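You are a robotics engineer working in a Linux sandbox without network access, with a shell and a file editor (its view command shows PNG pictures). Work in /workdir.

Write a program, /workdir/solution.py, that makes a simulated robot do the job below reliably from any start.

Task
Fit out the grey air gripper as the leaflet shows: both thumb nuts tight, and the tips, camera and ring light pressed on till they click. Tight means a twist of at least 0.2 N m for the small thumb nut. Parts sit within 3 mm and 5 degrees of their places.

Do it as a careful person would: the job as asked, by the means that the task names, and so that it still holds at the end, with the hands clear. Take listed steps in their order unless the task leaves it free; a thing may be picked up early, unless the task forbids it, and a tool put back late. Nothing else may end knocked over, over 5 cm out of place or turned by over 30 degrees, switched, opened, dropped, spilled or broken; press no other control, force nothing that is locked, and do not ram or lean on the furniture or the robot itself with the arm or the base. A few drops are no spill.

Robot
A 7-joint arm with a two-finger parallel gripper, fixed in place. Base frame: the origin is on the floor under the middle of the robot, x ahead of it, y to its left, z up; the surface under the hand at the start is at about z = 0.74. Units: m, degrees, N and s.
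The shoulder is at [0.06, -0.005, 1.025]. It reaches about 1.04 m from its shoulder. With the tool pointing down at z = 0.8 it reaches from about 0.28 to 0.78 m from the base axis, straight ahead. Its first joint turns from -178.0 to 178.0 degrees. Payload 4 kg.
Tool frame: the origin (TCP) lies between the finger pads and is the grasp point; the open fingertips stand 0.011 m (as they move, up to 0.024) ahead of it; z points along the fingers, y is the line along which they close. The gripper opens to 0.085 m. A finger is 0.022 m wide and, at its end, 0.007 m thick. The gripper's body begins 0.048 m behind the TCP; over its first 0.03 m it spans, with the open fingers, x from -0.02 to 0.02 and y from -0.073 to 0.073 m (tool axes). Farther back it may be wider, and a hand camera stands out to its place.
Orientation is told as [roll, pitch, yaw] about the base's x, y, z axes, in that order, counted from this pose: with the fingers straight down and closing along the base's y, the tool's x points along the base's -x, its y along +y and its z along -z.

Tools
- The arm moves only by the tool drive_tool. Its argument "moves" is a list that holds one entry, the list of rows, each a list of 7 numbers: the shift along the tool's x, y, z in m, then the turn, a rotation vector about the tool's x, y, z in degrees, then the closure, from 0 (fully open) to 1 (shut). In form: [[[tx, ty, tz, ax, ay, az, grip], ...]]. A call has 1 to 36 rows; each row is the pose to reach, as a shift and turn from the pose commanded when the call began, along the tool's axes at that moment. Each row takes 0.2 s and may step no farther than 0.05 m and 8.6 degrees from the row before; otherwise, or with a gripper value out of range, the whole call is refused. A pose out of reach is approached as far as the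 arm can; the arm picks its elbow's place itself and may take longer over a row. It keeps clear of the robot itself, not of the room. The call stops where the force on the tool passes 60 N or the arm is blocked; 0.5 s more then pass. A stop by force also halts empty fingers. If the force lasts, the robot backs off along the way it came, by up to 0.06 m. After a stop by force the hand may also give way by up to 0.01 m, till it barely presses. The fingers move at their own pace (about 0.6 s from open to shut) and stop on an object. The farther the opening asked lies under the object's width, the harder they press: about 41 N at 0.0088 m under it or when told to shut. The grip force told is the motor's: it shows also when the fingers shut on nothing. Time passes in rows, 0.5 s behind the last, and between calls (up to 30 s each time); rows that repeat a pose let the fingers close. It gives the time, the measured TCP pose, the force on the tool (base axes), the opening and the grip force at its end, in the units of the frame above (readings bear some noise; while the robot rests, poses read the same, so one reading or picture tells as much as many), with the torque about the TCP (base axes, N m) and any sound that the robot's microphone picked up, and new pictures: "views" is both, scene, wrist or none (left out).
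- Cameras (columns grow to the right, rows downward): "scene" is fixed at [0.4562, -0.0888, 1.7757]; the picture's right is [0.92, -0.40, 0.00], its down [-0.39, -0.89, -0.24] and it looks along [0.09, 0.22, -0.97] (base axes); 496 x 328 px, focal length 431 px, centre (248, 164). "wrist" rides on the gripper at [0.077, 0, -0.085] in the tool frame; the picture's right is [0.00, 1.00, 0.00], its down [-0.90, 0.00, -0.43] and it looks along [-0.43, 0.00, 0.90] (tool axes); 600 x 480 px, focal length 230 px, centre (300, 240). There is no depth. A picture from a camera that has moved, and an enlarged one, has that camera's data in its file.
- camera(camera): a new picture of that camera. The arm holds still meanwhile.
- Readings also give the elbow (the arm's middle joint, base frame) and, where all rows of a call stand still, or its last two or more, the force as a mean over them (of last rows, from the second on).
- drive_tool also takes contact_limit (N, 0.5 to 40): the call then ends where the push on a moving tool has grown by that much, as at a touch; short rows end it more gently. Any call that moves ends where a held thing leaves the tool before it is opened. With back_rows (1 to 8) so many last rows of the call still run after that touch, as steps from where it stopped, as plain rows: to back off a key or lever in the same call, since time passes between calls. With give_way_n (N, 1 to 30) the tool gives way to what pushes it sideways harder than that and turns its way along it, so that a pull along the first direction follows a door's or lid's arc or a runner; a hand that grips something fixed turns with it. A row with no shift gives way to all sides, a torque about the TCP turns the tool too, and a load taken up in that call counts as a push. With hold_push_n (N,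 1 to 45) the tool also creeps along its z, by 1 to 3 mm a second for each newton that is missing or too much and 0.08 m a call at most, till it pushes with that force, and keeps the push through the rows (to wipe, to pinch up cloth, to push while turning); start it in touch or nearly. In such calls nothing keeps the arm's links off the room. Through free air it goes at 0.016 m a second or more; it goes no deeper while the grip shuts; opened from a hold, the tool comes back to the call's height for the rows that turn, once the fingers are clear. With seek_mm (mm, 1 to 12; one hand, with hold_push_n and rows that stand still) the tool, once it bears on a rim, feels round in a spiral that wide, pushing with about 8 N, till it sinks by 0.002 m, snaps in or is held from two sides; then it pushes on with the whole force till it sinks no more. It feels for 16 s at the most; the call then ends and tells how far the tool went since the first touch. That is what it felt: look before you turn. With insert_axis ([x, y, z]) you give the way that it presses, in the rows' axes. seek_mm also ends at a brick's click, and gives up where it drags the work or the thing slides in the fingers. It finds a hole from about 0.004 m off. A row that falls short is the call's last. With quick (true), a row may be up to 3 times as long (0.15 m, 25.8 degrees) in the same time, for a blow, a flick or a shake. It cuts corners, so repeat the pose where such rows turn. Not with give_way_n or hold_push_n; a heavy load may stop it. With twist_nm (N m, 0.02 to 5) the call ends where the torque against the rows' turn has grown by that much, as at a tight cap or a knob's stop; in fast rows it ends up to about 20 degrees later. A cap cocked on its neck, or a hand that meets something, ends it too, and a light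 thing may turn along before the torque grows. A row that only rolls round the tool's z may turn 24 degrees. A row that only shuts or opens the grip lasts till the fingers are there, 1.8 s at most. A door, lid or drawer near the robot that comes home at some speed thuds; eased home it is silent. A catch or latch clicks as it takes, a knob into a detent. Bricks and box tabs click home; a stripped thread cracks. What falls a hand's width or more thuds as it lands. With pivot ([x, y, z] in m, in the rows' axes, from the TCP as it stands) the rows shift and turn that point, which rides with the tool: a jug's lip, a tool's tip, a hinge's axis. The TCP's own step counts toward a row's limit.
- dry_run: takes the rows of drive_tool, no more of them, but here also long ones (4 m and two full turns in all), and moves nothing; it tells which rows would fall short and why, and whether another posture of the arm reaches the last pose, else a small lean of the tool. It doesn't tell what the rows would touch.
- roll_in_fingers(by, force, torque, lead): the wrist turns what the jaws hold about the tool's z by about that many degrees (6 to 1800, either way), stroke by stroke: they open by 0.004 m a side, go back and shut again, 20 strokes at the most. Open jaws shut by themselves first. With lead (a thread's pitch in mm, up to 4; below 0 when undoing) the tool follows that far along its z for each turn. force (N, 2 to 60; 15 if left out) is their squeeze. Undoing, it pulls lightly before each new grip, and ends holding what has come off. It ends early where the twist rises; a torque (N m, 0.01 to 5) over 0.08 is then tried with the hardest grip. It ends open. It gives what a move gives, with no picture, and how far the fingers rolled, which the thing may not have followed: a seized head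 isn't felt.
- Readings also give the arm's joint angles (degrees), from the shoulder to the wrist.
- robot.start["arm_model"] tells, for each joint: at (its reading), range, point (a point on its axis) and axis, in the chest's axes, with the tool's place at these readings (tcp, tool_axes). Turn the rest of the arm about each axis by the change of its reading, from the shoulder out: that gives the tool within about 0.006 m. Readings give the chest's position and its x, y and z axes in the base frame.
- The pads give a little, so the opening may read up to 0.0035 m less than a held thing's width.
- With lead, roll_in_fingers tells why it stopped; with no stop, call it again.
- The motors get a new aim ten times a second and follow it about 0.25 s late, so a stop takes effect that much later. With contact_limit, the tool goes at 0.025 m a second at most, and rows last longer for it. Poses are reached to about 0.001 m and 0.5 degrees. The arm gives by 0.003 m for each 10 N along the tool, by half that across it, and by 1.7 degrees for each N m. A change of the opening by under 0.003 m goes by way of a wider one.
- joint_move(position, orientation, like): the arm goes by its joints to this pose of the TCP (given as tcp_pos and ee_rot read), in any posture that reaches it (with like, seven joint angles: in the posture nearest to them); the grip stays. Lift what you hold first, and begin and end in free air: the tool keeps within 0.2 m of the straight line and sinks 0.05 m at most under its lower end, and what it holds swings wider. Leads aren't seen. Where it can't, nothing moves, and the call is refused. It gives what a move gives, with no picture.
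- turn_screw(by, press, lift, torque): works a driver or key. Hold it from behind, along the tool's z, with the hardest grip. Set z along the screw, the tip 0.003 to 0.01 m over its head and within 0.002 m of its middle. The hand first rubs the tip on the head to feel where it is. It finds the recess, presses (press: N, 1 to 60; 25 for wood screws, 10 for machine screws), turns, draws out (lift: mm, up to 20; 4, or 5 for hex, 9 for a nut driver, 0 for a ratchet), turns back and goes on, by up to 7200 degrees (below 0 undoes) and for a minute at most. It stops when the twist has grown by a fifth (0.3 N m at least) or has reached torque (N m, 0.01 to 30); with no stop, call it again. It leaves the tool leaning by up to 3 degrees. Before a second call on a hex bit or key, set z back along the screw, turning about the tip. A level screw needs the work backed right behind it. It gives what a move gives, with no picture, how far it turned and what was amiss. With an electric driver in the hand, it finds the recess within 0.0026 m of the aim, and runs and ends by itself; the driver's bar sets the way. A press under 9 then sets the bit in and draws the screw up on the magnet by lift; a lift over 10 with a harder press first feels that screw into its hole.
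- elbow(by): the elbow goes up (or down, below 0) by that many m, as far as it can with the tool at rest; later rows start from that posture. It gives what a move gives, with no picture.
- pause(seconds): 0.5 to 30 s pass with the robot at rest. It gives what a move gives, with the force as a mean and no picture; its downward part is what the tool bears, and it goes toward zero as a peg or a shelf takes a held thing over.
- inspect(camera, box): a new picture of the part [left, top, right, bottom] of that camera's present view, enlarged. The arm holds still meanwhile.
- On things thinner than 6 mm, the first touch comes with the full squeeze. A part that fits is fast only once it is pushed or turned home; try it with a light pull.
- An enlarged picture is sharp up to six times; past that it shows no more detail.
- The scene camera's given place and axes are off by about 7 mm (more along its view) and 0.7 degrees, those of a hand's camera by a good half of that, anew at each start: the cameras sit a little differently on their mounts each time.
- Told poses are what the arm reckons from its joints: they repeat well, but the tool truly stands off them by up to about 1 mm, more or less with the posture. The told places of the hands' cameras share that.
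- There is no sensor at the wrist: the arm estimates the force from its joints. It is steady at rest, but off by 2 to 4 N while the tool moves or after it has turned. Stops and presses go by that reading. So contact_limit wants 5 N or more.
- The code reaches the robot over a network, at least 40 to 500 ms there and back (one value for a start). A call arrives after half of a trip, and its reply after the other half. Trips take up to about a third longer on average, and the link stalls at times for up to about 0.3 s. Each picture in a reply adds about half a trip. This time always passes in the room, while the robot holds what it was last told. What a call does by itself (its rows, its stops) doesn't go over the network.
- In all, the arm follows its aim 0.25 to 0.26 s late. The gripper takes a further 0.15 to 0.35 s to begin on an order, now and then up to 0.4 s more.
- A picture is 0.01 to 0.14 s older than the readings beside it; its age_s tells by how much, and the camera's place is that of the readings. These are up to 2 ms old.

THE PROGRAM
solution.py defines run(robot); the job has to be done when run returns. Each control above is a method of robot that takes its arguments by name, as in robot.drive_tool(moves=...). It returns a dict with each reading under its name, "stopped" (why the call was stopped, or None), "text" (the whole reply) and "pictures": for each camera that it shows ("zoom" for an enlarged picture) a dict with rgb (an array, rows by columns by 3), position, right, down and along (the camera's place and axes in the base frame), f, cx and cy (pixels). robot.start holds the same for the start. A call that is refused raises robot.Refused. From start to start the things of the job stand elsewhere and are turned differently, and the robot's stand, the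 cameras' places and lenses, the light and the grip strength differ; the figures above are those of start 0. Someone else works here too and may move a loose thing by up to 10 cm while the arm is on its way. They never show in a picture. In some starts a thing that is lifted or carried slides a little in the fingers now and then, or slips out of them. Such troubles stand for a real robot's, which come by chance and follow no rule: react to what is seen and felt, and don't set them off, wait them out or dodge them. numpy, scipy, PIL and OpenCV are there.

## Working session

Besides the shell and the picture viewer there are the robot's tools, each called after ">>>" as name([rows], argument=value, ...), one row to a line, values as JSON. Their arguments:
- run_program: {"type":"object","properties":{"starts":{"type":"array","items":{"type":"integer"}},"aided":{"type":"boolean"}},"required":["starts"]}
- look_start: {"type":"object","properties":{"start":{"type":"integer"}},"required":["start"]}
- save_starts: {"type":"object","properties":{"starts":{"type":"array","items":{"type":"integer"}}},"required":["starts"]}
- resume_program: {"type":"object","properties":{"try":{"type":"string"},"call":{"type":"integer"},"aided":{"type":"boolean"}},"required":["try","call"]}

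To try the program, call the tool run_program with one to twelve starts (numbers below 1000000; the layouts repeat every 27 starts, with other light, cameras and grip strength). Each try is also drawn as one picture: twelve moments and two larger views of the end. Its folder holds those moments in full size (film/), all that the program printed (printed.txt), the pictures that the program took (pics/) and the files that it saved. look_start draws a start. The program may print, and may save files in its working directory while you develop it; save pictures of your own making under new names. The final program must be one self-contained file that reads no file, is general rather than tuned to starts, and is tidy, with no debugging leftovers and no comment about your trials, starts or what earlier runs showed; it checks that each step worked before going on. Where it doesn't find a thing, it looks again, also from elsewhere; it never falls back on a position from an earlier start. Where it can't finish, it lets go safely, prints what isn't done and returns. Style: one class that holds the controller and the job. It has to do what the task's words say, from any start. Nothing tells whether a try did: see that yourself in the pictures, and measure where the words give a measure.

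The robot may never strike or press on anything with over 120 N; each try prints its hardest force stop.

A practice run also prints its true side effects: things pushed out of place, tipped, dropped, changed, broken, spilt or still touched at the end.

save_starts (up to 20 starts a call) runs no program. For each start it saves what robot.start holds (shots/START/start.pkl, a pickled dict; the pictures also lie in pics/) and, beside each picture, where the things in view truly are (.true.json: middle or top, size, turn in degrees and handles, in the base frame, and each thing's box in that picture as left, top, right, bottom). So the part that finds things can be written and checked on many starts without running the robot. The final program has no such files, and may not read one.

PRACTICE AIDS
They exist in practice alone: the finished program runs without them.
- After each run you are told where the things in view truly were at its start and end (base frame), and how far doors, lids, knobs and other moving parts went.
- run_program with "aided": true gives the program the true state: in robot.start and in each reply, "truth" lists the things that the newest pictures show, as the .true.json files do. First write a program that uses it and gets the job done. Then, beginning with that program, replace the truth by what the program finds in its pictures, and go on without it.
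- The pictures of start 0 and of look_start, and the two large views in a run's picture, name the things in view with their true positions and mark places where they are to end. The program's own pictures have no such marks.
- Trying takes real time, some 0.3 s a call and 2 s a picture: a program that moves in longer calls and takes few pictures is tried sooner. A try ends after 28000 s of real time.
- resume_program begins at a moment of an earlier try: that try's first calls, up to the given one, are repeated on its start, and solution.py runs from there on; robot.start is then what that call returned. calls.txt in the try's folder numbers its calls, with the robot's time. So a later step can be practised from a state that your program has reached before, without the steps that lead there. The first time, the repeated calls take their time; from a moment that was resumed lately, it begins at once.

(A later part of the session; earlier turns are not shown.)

```bash
cd /workdir && wc -l src/*.py && cat build.py && cat src/a_geom.py src/b_models.py
```

```text
  147 src/a_geom.py
  133 src/b_models.py
   88 src/c_fit.py
  260 src/d_see.py
  329 src/e_plan.py
  591 src/f_job.py
 1548 total
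import sys,glob,re
mode=sys.argv[1] if len(sys.argv)>1 else 'final'
s=''.join(open(f).read() for f in sorted(glob.glob('/workdir/src/[a-z]_*.py')))
if mode=='final': s=''.join(l for l in s.splitlines(True) if '#DEV' not in l)
else: s+=open('/workdir/dev/devtail.py').read()+f'STOP_AFTER={mode!r}\nQUIET={"q" in sys.argv[2:]}\n'
open('/workdir/solution.py','w').write(s); compile(s,'s','exec'); print(len(s.splitlines()),'lines')
"""Fits out the air gripper: fingers, thumb nuts, rubber tips, camera and ring light.

Lengths are in millimetres and angles in degrees; metres appear only in the robot's calls.
Poses are 4 x 4 matrices.
"""
import functools
import heapq
import itertools
from types import SimpleNamespace as Record

import cv2
import numpy as np
from scipy.optimize import differential_evolution
from scipy.spatial import ConvexHull
from scipy.spatial.transform import Rotation

# ---------------------------------------------------------------------------- poses


def pose(place=(0, 0, 0), turn=(0, 0, 0)):
    """The pose with this origin, turned by a rotation vector."""
    T = np.eye(4)
    T[:3, :3] = cv2.Rodrigues(np.radians(np.asarray(turn, float)))[0]
    T[:3, 3] = place
    return T


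def level(x, y, z, yaw=0.0):
    return pose((x, y, z), (0, 0, yaw))


def inverse(T):
    back = np.eye(4)
    back[:3, :3] = T[:3, :3].T
    back[:3, 3] = -T[:3, 3] @ T[:3, :3]
    return back


def apply(T, points):
    return np.asarray(points, float) @ T[:3, :3].T + T[:3, 3]


def raised(T, by):
    return pose((0, 0, by)) @ T


def turn_of(T):
    return Rotation.from_matrix(T[:3, :3]).as_rotvec(degrees=True)


def apart(A, B):
    return length(A[:3, 3] - B[:3, 3])


def turn_between(A, B):
    return np.degrees(np.arccos(np.clip(((A[:3, :3] * B[:3, :3]).sum() - 1) / 2, -1, 1)))


def bearing(vector):
    return np.degrees(np.arctan2(vector[1], vector[0]))


def angle_between(a, b):
    return np.degrees(np.arctan2(np.linalg.norm(np.cross(a, b)), np.dot(a, b)))


def wrap(angle, period=360.0):
    return (angle + period / 2) % period - period / 2


def length(vector):
    return np.linalg.norm(vector, axis=-1)


# ---------------------------------------------------------------------------- shapes


def block(xs, ys, zs):
    """Corners of a box with these ranges."""
    return np.array(list(itertools.product(xs, ys, zs)), float)


def turned(profile, x=0.0, y=0.0, sides=40):
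    """Corners of a turned piece with this profile of (radius, height)."""
    a = np.arange(sides) * 2 * np.pi / sides
    return np.vstack([np.c_[x + r * np.cos(a), y + r * np.sin(a), np.full(sides, z)] for r, z in profile])


def shape(solids, circles=(), spacing=1.5):
    """A thing made of convex solids and of flat circles (x, y, z, radius, facing up or down).

    It holds each solid's planes, and points along all edges with the two faces that meet there.
    """
    corners, planes, rows = [], [], []

    def add_edge(piece, a, b, face_a, face_b):
        first = sum(map(len, corners))
        span = length(piece[a] - piece[b]) / spacing
        count = max(1, int(span))
        rows.extend((first + a, first + b, (k + 0.5) / count, span / count, *face_a, *face_b) for k in range(count))

    for piece in solids:
        hull = ConvexHull(piece)
        planes.append(np.unique(hull.equations.round(5), axis=0))
        for i, neighbours in enumerate(hull.neighbors):
            for k, j in enumerate(neighbours):
                if i < j and hull.equations[i, :3] @ hull.equations[j, :3] < 0.9999:
                    add_edge(piece, *np.delete(hull.simplices[i], k), hull.equations[i, :3], hull.equations[j, :3])
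        corners.append(piece)
    for x, y, z, radius, up in circles:
        piece = turned([(radius, z)], x, y)
        for k in range(len(piece)):
            add_edge(piece, k, (k + 1) % len(piece), (0, 0, up), (0, 0, up))
        corners.append(piece)
    rows, corners = np.array(rows), np.vstack(corners)
    a, b = corners[rows[:, 0].astype(int)], corners[rows[:, 1].astype(int)]
    bend = (rows[:, 4:7] * rows[:, 7:]).sum(1)
    low, high = corners.min(0), corners.max(0)
    return Record(solids=list(solids), planes=planes, corners=corners, low=low, high=high, middle=(low + high) / 2,
                  radius=length(corners - (low + high) / 2).max(), points=a + rows[:, 2:3] * (b - a),
                  tangents=(b - a) / length(b - a)[:, None], weights=np.sqrt(rows[:, 3]),
                  rows=rows,  #DEV
                  faces=(rows[:, 4:7], rows[:, 7:]), sharp=(bend < 0.8) | (bend > 0.9999))


def hidden(thing, eye, points, margin=-0.05):
    """Which points the thing, grown by the margin, hides from the eye; all in the thing's frame."""
    out = np.zeros(len(points), bool)
    for planes in thing.planes:
        start = points @ planes[:, :3].T + planes[:, 3] - margin
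        rate = planes[:, :3] @ eye + planes[:, 3] - margin - start
        cross = -start / np.where(np.abs(rate) < 1e-9, 1e-9, rate)
        enter = np.where(rate <= -1e-9, cross, 0).max(1, initial=0)
        leave = np.where(rate > -1e-9, cross, 1).min(1, initial=1)
        out |= enter < leave
    return out


def lowest(things, T=np.eye(4)):
    """The height of the lowest corner of these (shape, pose), all moved by T."""
    return min(apply(T @ P, thing.corners)[:, 2].min() for thing, P in things)


def distance(thing, points):
    """How far the points, in the thing's frame, are at least outside it."""
    return np.min([(points @ planes[:, :3].T + planes[:, 3]).max(1) for planes in thing.planes], axis=0)


# ---------------------------------------------------------------------------- the robot

TABLE = 740.0
SHOULDER = np.array([60.0, 0.0, 1025.0])
UPPER_ARM, FOREARM, WRIST_BEHIND, WRIST_REACH = 420.8, 314.3, 309.5, 718.0
FULL_OPENING = 85.2
UP = np.array([0.0, 0.0, 1.0])
POINTING_DOWN = np.diag([-1.0, 1.0, -1.0, 1.0])
HAND_EYE = np.array([77.0, 0.0, -85.0])
NOMINAL_MOUNT = pose((77, 0, -85), (0, -25.5, 0)) @ level(0, 0, 0, 90)  #DEV


def tip_ahead(opening):
    """How far the fingertips stand ahead of the TCP; they swing forward as they shut."""
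    return np.sqrt(57.5 ** 2 - (opening / 2 - 5.7) ** 2) - 33.0


def slab(half_depth, outline):
    """Corners of a plate with this outline in y and z."""
    return np.array([(x, y, z) for x in (-half_depth, half_depth) for y, z in outline], float)


@functools.lru_cache(None)
def hand_shape(opening, whole=True):
    """The gripper in the tool's frame; the whole hand has the camera and the wrist too."""
    h, t = opening / 2, tip_ahead(opening)
    swing = np.radians(46 * (1 - opening / FULL_OPENING) - 7)
    ky, kz = 30.6 + 31.7 * np.cos(swing), -83.5 + 31.7 * np.sin(swing)
    side = [np.vstack([block((-x, x), (h, h + 7.5), (t - z,)) for x, z in ((9, 0), (11, 2), (11, 38))]),
            slab(7.5, [(h + 7, t - 7), (h + 12, t - 9), (h + 14.5, t - 14), (h + 14.5, t - 45), (h + 7, t - 45)]),
            slab(14, [(h + 2, t - 38), (h + 14, t - 38), (h + 30, t - 46), (h + 32, t - 51), (ky + 6, kz + 3),
                      (ky + 5, kz - 5), (31, -92), (20, -80)]),
            slab(19.5, [(h + 2, t - 39), (h + 12, t - 39), (h + 14, t - 46), (20, -82), (7, -78)])]
    palm = np.vstack([block((-17, 17), (-22, 22), (-62,)), turned([(41, -84), (41, -142)], sides=12)])
    rest = [turned([(41, -142), (48, -200), (48, -350)], sides=8), block((-54, -30), (-21, 21), (-114, -76)),
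            np.vstack([block((60, 102), (-17, 17), (-116, -74)), block((36,), (-6, 6), (-124, -110))]),
            block((30, 80), (-48, 48), (-162, -134))]
    return shape(side + [piece * (1, -1, 1) for piece in side] + [palm] + rest * whole, spacing=5)


# ---------------------------------------------------------------------------- the things
# The body's x runs along its jaws, and the camera's socket is on its -y side.

JAW_TOP, STUD_X, SOCKET_Y, NUT_SEAT = 95.0, 66.0, -62.0, 103.0
THREAD_PITCH, THREAD_LENGTH = 1.0, 6.3


def both_sides(solids):
    return solids + [piece * (-1, 1, 1) for piece in solids]


BODY = shape([block((-85.4, 85.4), (-25.7, 25.7), (30.7, 84.6)), turned([(43.8, 0), (43.8, 4.9)], sides=60),
              turned([(28.6, 4.9), (28.6, 30.7)]), block((-18.9, 18.9), (-81, -25.7), (49.6, 54.3)),
              block((-19, 19), (-81, -78.4), (54.3, 64.1)), block((-19, 19), (-45.5, -42.9), (54.3, 64.1))]
             + both_sides([block((16.45, 19.05), (-81, -42.9), (54.3, 64.1)),
                           block((14.5, 81.3), (-12.4, 12.4), (84.6, JAW_TOP)),
                           turned([(2.92, JAW_TOP), (2.92, 114.6), (2, 115.9)], STUD_X),
                           turned([(2.45, JAW_TOP), (2.45, 100.2), (1.25, 101.9)], 40)]))
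AIR_FITTING = block((49.5, 60.5), (-38, -26), (39, 52))
BODY_BULK = shape([block((-86, 86), (-26, 26), (30, 85)), turned([(45, 0), (45, 6)], sides=16),
                   turned([(29.5, 6), (29.5, 30)], sides=12), block((-19, 19), (-81, -26), (49, 55)),
                   block((-19, 19), (-81, -43), (55, 64.5)), block((-82, 82), (-13, 13), (85, JAW_TOP))]
                  + both_sides([block((63, 69), (-3, 3), (JAW_TOP, 116)), AIR_FITTING]), spacing=4)
BODY_SURROUND = shape([block((-110, 110), (62, 95), (-1, 1)), block((-60, 60), (-140, -106), (-1, 1))]
                      + both_sides([block((111, 146), (-70, 70), (-1, 1)), block((52, 111), (-100, -62), (-1, 1))]),
                      spacing=50)
LEAFLET_SURROUND = shape([block((-240, 240), (-150, -108), (-1, 1))]
                         + both_sides([slab(20, [(-96.5, 0), (60, 265), (63, 263), (-93, 0)]) + (240, 0, 0)]), spacing=50)
LEAFLET_FACE = shape([slab(210, [(-96.5, 0), (60, 265), (63, 263), (-93, 0)])], spacing=8)
LEAFLET_BULK = shape([slab(220, [(-108, 0), (53, 275), (70, 275), (108, 0)])], spacing=8)


def kind_of_part(name, blocks, profiles, circles, colour, grips, spin, rests, entry, dark=False):
    """A sort of part. It stands on its origin, and looks the same after each spin about its z.

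    The colour is a test of a pixel's tints, and a dark part has black pieces too. A grip is (width, the ends of the
    line that the pads bear on, bearings of the hand, cost). The rests are the turns in which it can lie when it has
    toppled, and the entry is how far it slides onto its seat.
    """
    def solids(sides):
        return [block(*ranges) for ranges in blocks] + [turned(profile, x, sides=sides) for x, profile in profiles]

    bulk = shape(solids(16), spacing=4)
    grips = [Record(width=width, spots=np.linspace(a, b, 20), span=length(np.subtract(a, b)), bearings=bearings, cost=cost)
             for width, a, b, bearings, cost in grips]
    turns = [pose(turn=turn) for turn in [(0, 0, 0), *rests]]
    return Record(name=name, shape=shape(solids(40), circles, spacing=1.0), bulk=bulk, colour=colour, dark=dark,
                  grips=grips, spins=[level(0, 0, 0, yaw) for yaw in range(0, 360, spin)], spin=spin, entry=entry,
                  rests=[raised(turn, TABLE - lowest([(bulk, turn)])) for turn in turns])


ANY_SPIN = 15
FINGER = kind_of_part(
    "finger", [((-31.7, 31.7), (-9.75, 9.75), (0, 7.9)), ((-31.6, -20.4), (-7.85, 7.85), (7.9, 54.7))],
    [(-26, [(3, 54.7), (3, 63.8), (1.8, 66)])], [(-8, 0, 7.9, 3.05, 1), (18, 0, 7.9, 3.55, 1)],
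    lambda red, blue, bright: np.where(bright > 0.15, (blue - red > 0.58) & (blue > 0.25), (blue - red > 0.75) & (blue > 0.42)),
    [(16, (-26, 0, 14), (-26, 0, 54), (0, 180), 0), (12, (-26, 0, 14), (-26, 0, 54), (90, 270), 1.5),
     (20, (0, 0, 4), (30, 0, 4), (0, 180), 4), (6, (-26, 0, 56), (-26, 0, 64), range(0, 360, 30), 5)],
    spin=360, rests=[(92, 0, 0), (-92, 0, 0), (0, -90, 0)], entry=21, dark=True)
NUT = kind_of_part(
    "thumb nut", [], [(0, [(8.1, 0), (8.1, 4.9)]), (0, [(12.3, 4.9), (12.8, 5.7), (12.8, 14.1), (12.3, 14.9)])],
    [(0, 0, 14.9, 3.3, 1), (0, 0, 0, 3.3, -1)],
    lambda red, blue, bright: np.where(bright > 0.3, blue - red < 0.07, blue < -0.3) & (red > -0.25) & (red < 0.45),
    [(26, (0, 0, 5.5), (0, 0, 14.5), (0,), 0)], spin=ANY_SPIN, rests=[(0, 90, 0), (0, 180, 0)], entry=6.7)
TIP = kind_of_part(
    "rubber tip", [], [(0, [(7.5, 0), (7.5, 17.8), (4.3, 25.3)])], [], lambda red, blue, bright: red > 0.5,
    [(15, (0, 0, 2), (0, 0, 17.5), (0,), 0)], spin=ANY_SPIN, rests=[(0, 90, 0)], entry=11)
CAMERA = kind_of_part(
    "camera", [((-14.25, 14.25), (-14.25, 14.25), (0, 29.5))],
    [(0, [(13, 29.5), (13, 39.6)]), (0, [(10.05, 39.6), (10.05, 52), (8.85, 54.6)])], [],
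    lambda red, blue, bright: (red < -0.35) & (blue < 0.1),
    [(29, (0, 0, 11), (0, 0, 29), (0,), 0), (20, (0, 0, 41), (0, 0, 52), range(0, 90, 15), 3.5)],
    spin=90, rests=[(0, 90, 0)], entry=10, dark=True)
RING = kind_of_part(
    "ring light", [], [(0, [(22, 0), (22, 12)])],
    [(0, 0, 12.95, 20.5, 1), (0, 0, 12.95, 12.35, 1), (0, 0, 12, 10.4, 1), (0, 0, 0, 10.4, -1)],
    lambda red, blue, bright: ((blue - red > 0.08) & (blue - red < 0.5) & (red > -0.3)) | (bright < -0.9),
    [(44, (0, 0, 1.5), (0, 0, 12), (0,), 0)], spin=ANY_SPIN, rests=[(0, 90, 0), (0, 180, 0)], entry=15, dark=True)
KINDS = (FINGER, NUT, TIP, CAMERA, RING)


def leaflet_seats():
    """Where the parts go: each on the body, or on the part of another seat. A nut's seat is the start of its thread."""
    def seat(kind, local, host=None):
        return Record(kind=kind, local=local, host=host, pose=None, fast=False)

    fingers = [seat(FINGER, level(0, 0, 0, yaw) @ level(48, 0, JAW_TOP)) for yaw in (0, 180)]
    camera = seat(CAMERA, level(0, SOCKET_Y, 54.7))
    return [*fingers, *(seat(NUT, level(x, 0, NUT_SEAT + THREAD_LENGTH)) for x in (STUD_X, -STUD_X)),
            *(seat(TIP, level(-26, 0, 55), finger) for finger in fingers), camera, seat(RING, level(0, 0, 40), camera)]
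```

```bash
cd /workdir && cat src/e_plan.py
```

```text
# ---------------------------------------------------------------------------- planning

OVER_PARTS = TABLE + 82.0
FINGER_ROOM = 10
HOVER = 18.0
AMPLE = 6.0
RULED_OUT = 100.0


def arm_at(T):
    """The places of the elbow and the wrist, with the elbow up."""
    wrist = T[:3, 3] - WRIST_BEHIND * T[:3, 2]
    span = length(wrist - SHOULDER)
    out = (wrist - SHOULDER) / span
    along = (UPPER_ARM ** 2 - FOREARM ** 2 + span ** 2) / (2 * span)
    up = UP - out * out[2]
    return SHOULDER + along * out + up / length(up) * np.sqrt(max(UPPER_ARM ** 2 - along ** 2, 0)), wrist


def wrist_bend(T):
    """The tool's axes in those of the forearm, which has z along it and x upward."""
    elbow, wrist = arm_at(T)
    z = (wrist - elbow) / length(wrist - elbow)
    y = np.array([wrist[1] - SHOULDER[1], SHOULDER[0] - wrist[0], 0]) / length((wrist - SHOULDER)[:2])
    return np.array([np.cross(y, z), y, z]) @ T[:3, :3]


def roll_of(T):
    """How far the hand is twisted on the forearm."""
    bend = wrist_bend(T)
    return bearing((bend[0, 0] + bend[1, 1], bend[0, 1] - bend[1, 0]))


def with_roll(T, roll):
    return T @ level(0, 0, 0, roll_of(T) - roll)


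def within_reach(T):
    """The pose, drawn in level toward the shoulder as far as need be."""
    span = T[:3, 3] - WRIST_BEHIND * T[:3, 2] - SHOULDER
    share = np.sqrt(max(WRIST_REACH ** 2 - span[2] ** 2, 1)) / length(span[:2])
    return pose(span * (1, 1, 0) * min(share - 1, 0)) @ T


def beyond(excess):
    """The cost of breaking a limit by that much."""
    return RULED_OUT + 10 * excess if excess > 0 else 0


def strain(T):
    """The cost of the arm's posture: joints near their ends, or a wrist that is straight or bent sideways."""
    up, side, ahead = wrist_bend(T)[:, 2]
    span = length(arm_at(T)[1] - SHOULDER)
    last_joint = abs(roll_of(T) - bearing((max(-up, 0.5), side)))
    return (0.04 * max(last_joint - 110, 0) + 0.15 * max(last_joint - 150, 0) + 0.04 * max(span - 685, 0)
            + 5 * max(0.35 + up, 0) + beyond(span - WRIST_REACH - 0.1) + beyond(270 - span) + beyond(last_joint - 174)
            + beyond(100 * (-0.36 - ahead)) + beyond(100 * (abs(side) - 0.2 - 2.5 * abs(up))))


def clearance(movers, T, obstacles, enough=AMPLE):
    """The gap between what rides on the tool at T and the obstacles, all (shape, pose); no more than enough."""
    gap = enough
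    middles = np.array([apply(P, thing.middle) for thing, P in obstacles])
    for mover, M in movers:
        back = inverse(T @ M)
        for away, (thing, P) in zip(distance(mover, apply(back, middles)), obstacles):
            if away - thing.radius < gap:
                for one, other, S in ((thing, mover, back @ P), (mover, thing, inverse(back @ P))):
                    points = apply(S, one.points)
                    points = points[((points > other.low - enough) & (points < other.high + enough)).all(1)]
                    if len(points):
                        gap = min(gap, distance(other, points).min())
    return gap


def path_clearance(movers, path, obstacles, enough=AMPLE):
    gap = enough
    for T in path:
        gap = clearance(movers, T, obstacles, gap)
        if gap < 1:
            break
    return gap


def squeeze(gap):
    """The cost of passing things with so small a gap."""
    return 20 / max(gap, 1.3) - 20 / AMPLE + beyond(1.3 - gap)


def blindness(T, points, obstacles):
    """The cost of having these points hidden from the hand's camera."""
    lost = np.zeros(len(points), bool)
    for thing, P in obstacles:
        lost |= hidden(thing, apply(inverse(P) @ T, HAND_EYE), apply(inverse(P), points))
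    return 6 * lost.mean() + 20 * (lost.mean() > 0.7)


def line(A, B, step, turn=7.5):
    """The poses after A on the straight way to B."""
    shift, spin = (inverse(A) @ B)[:3, 3], turn_of(inverse(A) @ B)
    count = int(max(length(shift) / step, length(spin) / turn)) + 1
    return [A @ pose(shift * k / count, spin * k / count) for k in range(1, count + 1)]


def climb(T, height, step):
    """The poses after T on the way up to that height, within reach."""
    return [within_reach(P) for P in line(T, raised(T, max(height - T[2, 3], 0)), step)]


def swing(A, B, step):
    """The poses after A on a way to B on which the last joint turns evenly, and so stays off its ends."""
    axis = np.cross(A[:3, 2], B[:3, 2])
    lean = axis / max(length(axis), 1e-9) * angle_between(A[:3, 2], B[:3, 2])
    rolls = roll_of(A), roll_of(B)
    count = int(max(apart(A, B) / step, turn_between(A, B) / 8)) + 1
    while True:
        path = []
        for share in np.linspace(0, 1, count + 1):
            T = pose(turn=lean * share) @ A
            T[:3, 3] = A[:3, 3] + share * (B[:3, 3] - A[:3, 3])
            path.append(with_roll(within_reach(T), np.interp(share, (0, 1), rolls)))
        worst = max(map(turn_between, path, path[1:]))
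        if worst < 8.2 or count > 150:
            return path[1:]
        count = int(count * worst / 8) + 1


def crossing(A, B, movers, obstacles):
    """The lowest height at which the tool gets from over A to over B with room to spare, or None."""
    height = max(T[2, 3] + max(OVER_PARTS - lowest(movers, T), 0) for T in (A, B))
    room = np.clip(apart(A, B) + 2 * turn_between(A, B), 1.2, 18)
    for height in height + np.arange(0, 300, 20):
        start, end = (within_reach(raised(T, height - T[2, 3])) for T in (A, B))
        if all(clearance(movers, T, obstacles, room) >= room for T in swing(start, end, 15)):
            return height
    return None


def cheapest(trials):
    """The result, with its cost, of a trial that is about the cheapest; or None.

    A trial is (cost, steps). Its steps yield further costs and last the result; they run only while it may still win.
    """
    queue = [(cost, number, steps) for number, (cost, steps) in enumerate(trials)]
    heapq.heapify(queue)
    while queue and queue[0][0] < RULED_OUT:
        cost, number, steps = queue[0]
        for step in steps:
            if isinstance(step, Record):
                step.cost = cost
                return step
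            cost += step
            if cost > queue[0][0] + 0.5:
                break
        heapq.heapreplace(queue, (cost, number, steps))
    return None


def way_out(T, movers, obstacles, sidesteps):
    """The best way up from T: one of the sidesteps, then a climb."""
    def steps(sidestep):
        corner = within_reach(pose(sidestep) @ T)
        yield beyond(strain(corner) - RULED_OUT)
        yield 0.5 * squeeze(path_clearance(movers, [corner] + climb(corner, TABLE + 210, 12), obstacles))
        yield from (beyond(least - clearance(movers, P, obstacles)) for P in line(T, corner, 5))
        yield Record(sidestep=corner[:3, 3] - T[:3, 3])

    least = min(clearance(movers, T, obstacles) - 0.4, 2)
    return cheapest((0.03 * length(sidestep), steps(sidestep)) for sidestep in sidesteps)


def hand(opening):
    return [(hand_shape(round(opening)), np.eye(4))]


def hold_at(grip, yaw, tilt, shift, bite):
    """The tool's pose in a part's frame, and its cost. The bite is the share of the grip line that the pads pass."""
    frame = level(*grip.spots.mean(0), yaw) @ POINTING_DOWN @ pose(turn=(0, tilt, 0)) @ pose((shift, 0, 0))
    across, _, along = apply(inverse(frame), grip.spots).T
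    depth = along.min() + bite * (np.ptp(along) + 2)
    borne = grip.span * np.mean(np.clip(np.min([10.5 - np.abs(across), depth - along, along - depth + 36], 0), 0, 1))
    share = min(borne / min(grip.span, 28), 1)
    return Record(pose=frame @ pose((0, 0, depth - tip_ahead(grip.width))), width=grip.width,
                  cost=grip.cost + 7 * (1 - share) ** 2 + 0.2 * abs(shift) + beyond(4 - borne))


@functools.lru_cache(None)
def usual_holds(name):
    return [hold for kind in KINDS if kind.name == name for grip in kind.grips
            for choice in itertools.product(grip.bearings, [-7, 7, *range(-180, 180, 15)], (0, -4, 4, -7.5, 7.5),
                                            (0.3, 0.45, 0.6, 0.72, 0.85, 1))
            if (hold := hold_at(grip, *choice)).cost < RULED_OUT]


def lean_cost(T):
    lean = np.degrees(np.arccos(np.clip(-T[2, 2], -1, 1)))
    return 0.02 * lean + 0.0006 * lean ** 2 + beyond(lean - 66)


def plan_placing(kind, width, hold, places, obstacles, now=None):
    """Which of the places suits a part when the tool has the pose hold in the part's frame; or None."""
    def steps(place, T):
        hover = raised(T, kind.entry + HOVER)
        yield strain(T) + beyond(strain(hover) - RULED_OUT)
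        yield beyond(TABLE + 1.4 - lowest(hand(width), T))
        yield 0.5 * squeeze(clearance(hand(width), T, obstacles))
        yield squeeze(path_clearance(hand(width + FINGER_ROOM), [raised(T, by) for by in (0, 12, 30, 55)], obstacles))
        yield 0.1 * blindness(hover, apply(place.pose, [UP * (kind.entry + 1)]), obstacles)
        yield Record(place=place, tool=T, hover=hover)

    def first_cost(T):
        return lean_cost(T) + (0 if now is None else 0.008 * turn_between(now, T) + 0.001 * apart(now, T))

    return cheapest((first_cost(place.pose @ hold), steps(place, place.pose @ hold)) for place in places)


def usual_grasps(part, worst):
    """(hold, opening, tool pose) for those of the usual holds that shut level and cost less than worst."""
    for hold, spin in itertools.product(usual_holds(part.kind.name), part.kind.spins):
        T = part.pose @ spin @ hold.pose
        if abs(T[2, 1]) < 0.1 and T[2, 2] < -0.4 and hold.cost + lean_cost(T) < worst:
            yield hold, hold.width + FINGER_ROOM, T


def cramped_grasps(part, obstacles):
    """(hold, opening, tool pose) that are bred for the room round this part; the hand may also lean sideways."""
    def grasp(x, grip, yaw):
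        hold = hold_at(grip, yaw + x[0], *x[1:4])
        pads = pose((0, 0, tip_ahead(grip.width)))
        return hold, grip.width + 7, part.pose @ hold.pose @ pads @ pose(turn=(x[4], 0, 0)) @ inverse(pads)

    def cost(*choice):
        hold, opening, T = grasp(*choice)
        gap = min(clearance(hand(opening), P, obstacles) for P in (T, within_reach(T @ pose((0, 0, -25)))))
        return (hold.cost + lean_cost(T) + strain(T) + squeeze(gap) + 20 * abs(T[2, 1])
                + beyond(TABLE + 1.6 - lowest(hand(opening) + hand(hold.width), T)))

    tilts = (-65, 65) if part.pose[2, 2] > 0.9 else (-180, 180)
    for grip in part.kind.grips:
        anyhow = part.kind.spin == ANY_SPIN or len(grip.bearings) > 2
        for yaw in range(0, 360, 90) if anyhow or part.kind.spin == 90 else grip.bearings:
            bounds = [(-45, 45) if anyhow else (-4, 4), tilts, (-8, 8), (0.2, 1), (-8, 8)]
            bred = differential_evolution(cost, bounds, (grip, yaw), maxiter=25, popsize=6, polish=False, seed=0,
                                          x0=(0, 0, 0, 0.5, 0))
            yield from (grasp(x, grip, yaw) for x in bred.population)


def plan_picking(part, grasps, places, obstacles, now):
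    """The best of the grasps by which a part can leave the table and go to one of the places; or None."""
    kind, placings = part.kind, {}
    flat = [np.array([np.cos(a), np.sin(a), 0]) for a in np.arange(12) * np.pi / 6]

    def steps(hold, opening, T):
        opened, shut = hand(opening), hand(hold.width)
        yield strain(T)
        yield beyond(TABLE + 1.4 - lowest(shut, T))
        room = clearance(opened, T, obstacles)
        yield squeeze(room)
        yield beyond(-0.3 - clearance(shut, hold.pose, [(kind.bulk, np.eye(4))], 1))
        key = hold.pose.tobytes()
        if key not in placings:
            placings[key] = plan_placing(kind, hold.width, hold.pose, places, obstacles)
        yield placings[key].cost if placings[key] else RULED_OUT
        backs = [-T[:3, 2], *(side * np.cross(T[:3, 1], UP) for side in (1, -1))]
        coming = way_out(T, opened, obstacles, [3 * UP] + [3 * UP + back * by for back in backs for by in (15, 30, 50)])
        yield coming.cost if coming else RULED_OUT
        corner = pose(coming.sidestep) @ T
        hover = within_reach(raised(corner, max(OVER_PARTS - lowest(opened, corner), 0)))
        yield blindness(hover, apply(part.pose, kind.bulk.points[::4]), obstacles)
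        leaving = way_out(T, shut + [(kind.bulk, inverse(hold.pose))], obstacles,
                          [3 * UP, coming.sidestep] + [3 * UP + way * by for way in flat for by in (10, 25, 50)])
        yield leaving.cost if leaving else RULED_OUT
        yield Record(tool=T, hold=hold, opening=opening, hover=hover, way_in=coming.sidestep,
                     way_out=leaving.sidestep, room=room, places=places)

    return cheapest((hold.cost + lean_cost(T) + 20 * abs(T[2, 1]) + 0.006 * turn_between(now, T), steps(hold, opening, T))
                    for hold, opening, T in grasps)


def roomy_spot(near, obstacles):
    """A spot on the table in easy reach, with room all round it."""
    def cost(spot):
        room = min(distance(thing, apply(inverse(P), [spot + 40 * UP]))[0] for thing, P in obstacles)
        return max(110 - room, 0) + 0.1 * length(spot - near)

    body = next(P for thing, P in obstacles if thing is BODY_BULK)
    spots = apply(body, [(x, y, 0) for x in range(-280, 281, 40) for y in range(-240, 1, 40)])
    return min((spot for spot in spots if 400 < length((spot - SHOULDER)[:2]) < 640), key=cost)


def table_places(spot, rests):
    return [Record(pose=level(*spot[:2], 0, yaw) @ rest, seat=None) for rest in rests for yaw in range(0, 360, 30)]


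def stopovers(part, obstacles):
    """Lists of places on the table that bring the part nearer to standing upright and free, the best list first."""
    kind, spot = part.kind, roomy_spot(part.pose[:3, 3], obstacles)
    if part.pose[2, 2] < -0.9:
        yield table_places(spot, [kind.rests[1] @ level(0, 0, 0, yaw) for yaw in (0, 180)])
    else:
        yield table_places(spot, kind.rests[:1])
    if part.pose[2, 2] < 0.9:
        rest = max(kind.rests, key=lambda rest: rest[2, :3] @ part.pose[2, :3])
        places = table_places(spot, [rest @ level(0, 0, 0, yaw) for yaw in range(0, 360, max(kind.spin, 180))])
        home = (SHOULDER - spot)[:2] / length((SHOULDER - spot)[:2])
        yield [place for place in places if rest[2, 2] < -0.9 or place.pose[:2, 2] @ home > 0.6]


def plan_transfer(part, places, obstacles, now):
    """How to take a part straight to one of the places, or else to a free spot for a better hold; or None."""
    plan = plan_picking(part, usual_grasps(part, 3.6), places, obstacles, now) if places else None
    for bred in (False, True):
        if plan is None or plan.cost > (11 if bred else 6):
            grasps = list(cramped_grasps(part, obstacles) if bred else usual_grasps(part, RULED_OUT))
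            others = (plan_picking(part, grasps, stopover, obstacles, now) for stopover in stopovers(part, obstacles))
            other = next(filter(None, others), None)
            if other and (plan is None or other.cost + 3 * (plan.places is places) < plan.cost):
                plan = other
    return plan


def pose_change(kind, old, new):
    """The least motion that takes a part from the old pose to one that looks like the new."""
    yaw = bearing((inverse(new) @ old)[:, 0])
    if kind.spin != ANY_SPIN:
        yaw -= wrap(yaw, kind.spin)
    return new @ level(0, 0, 0, yaw) @ inverse(old)
```

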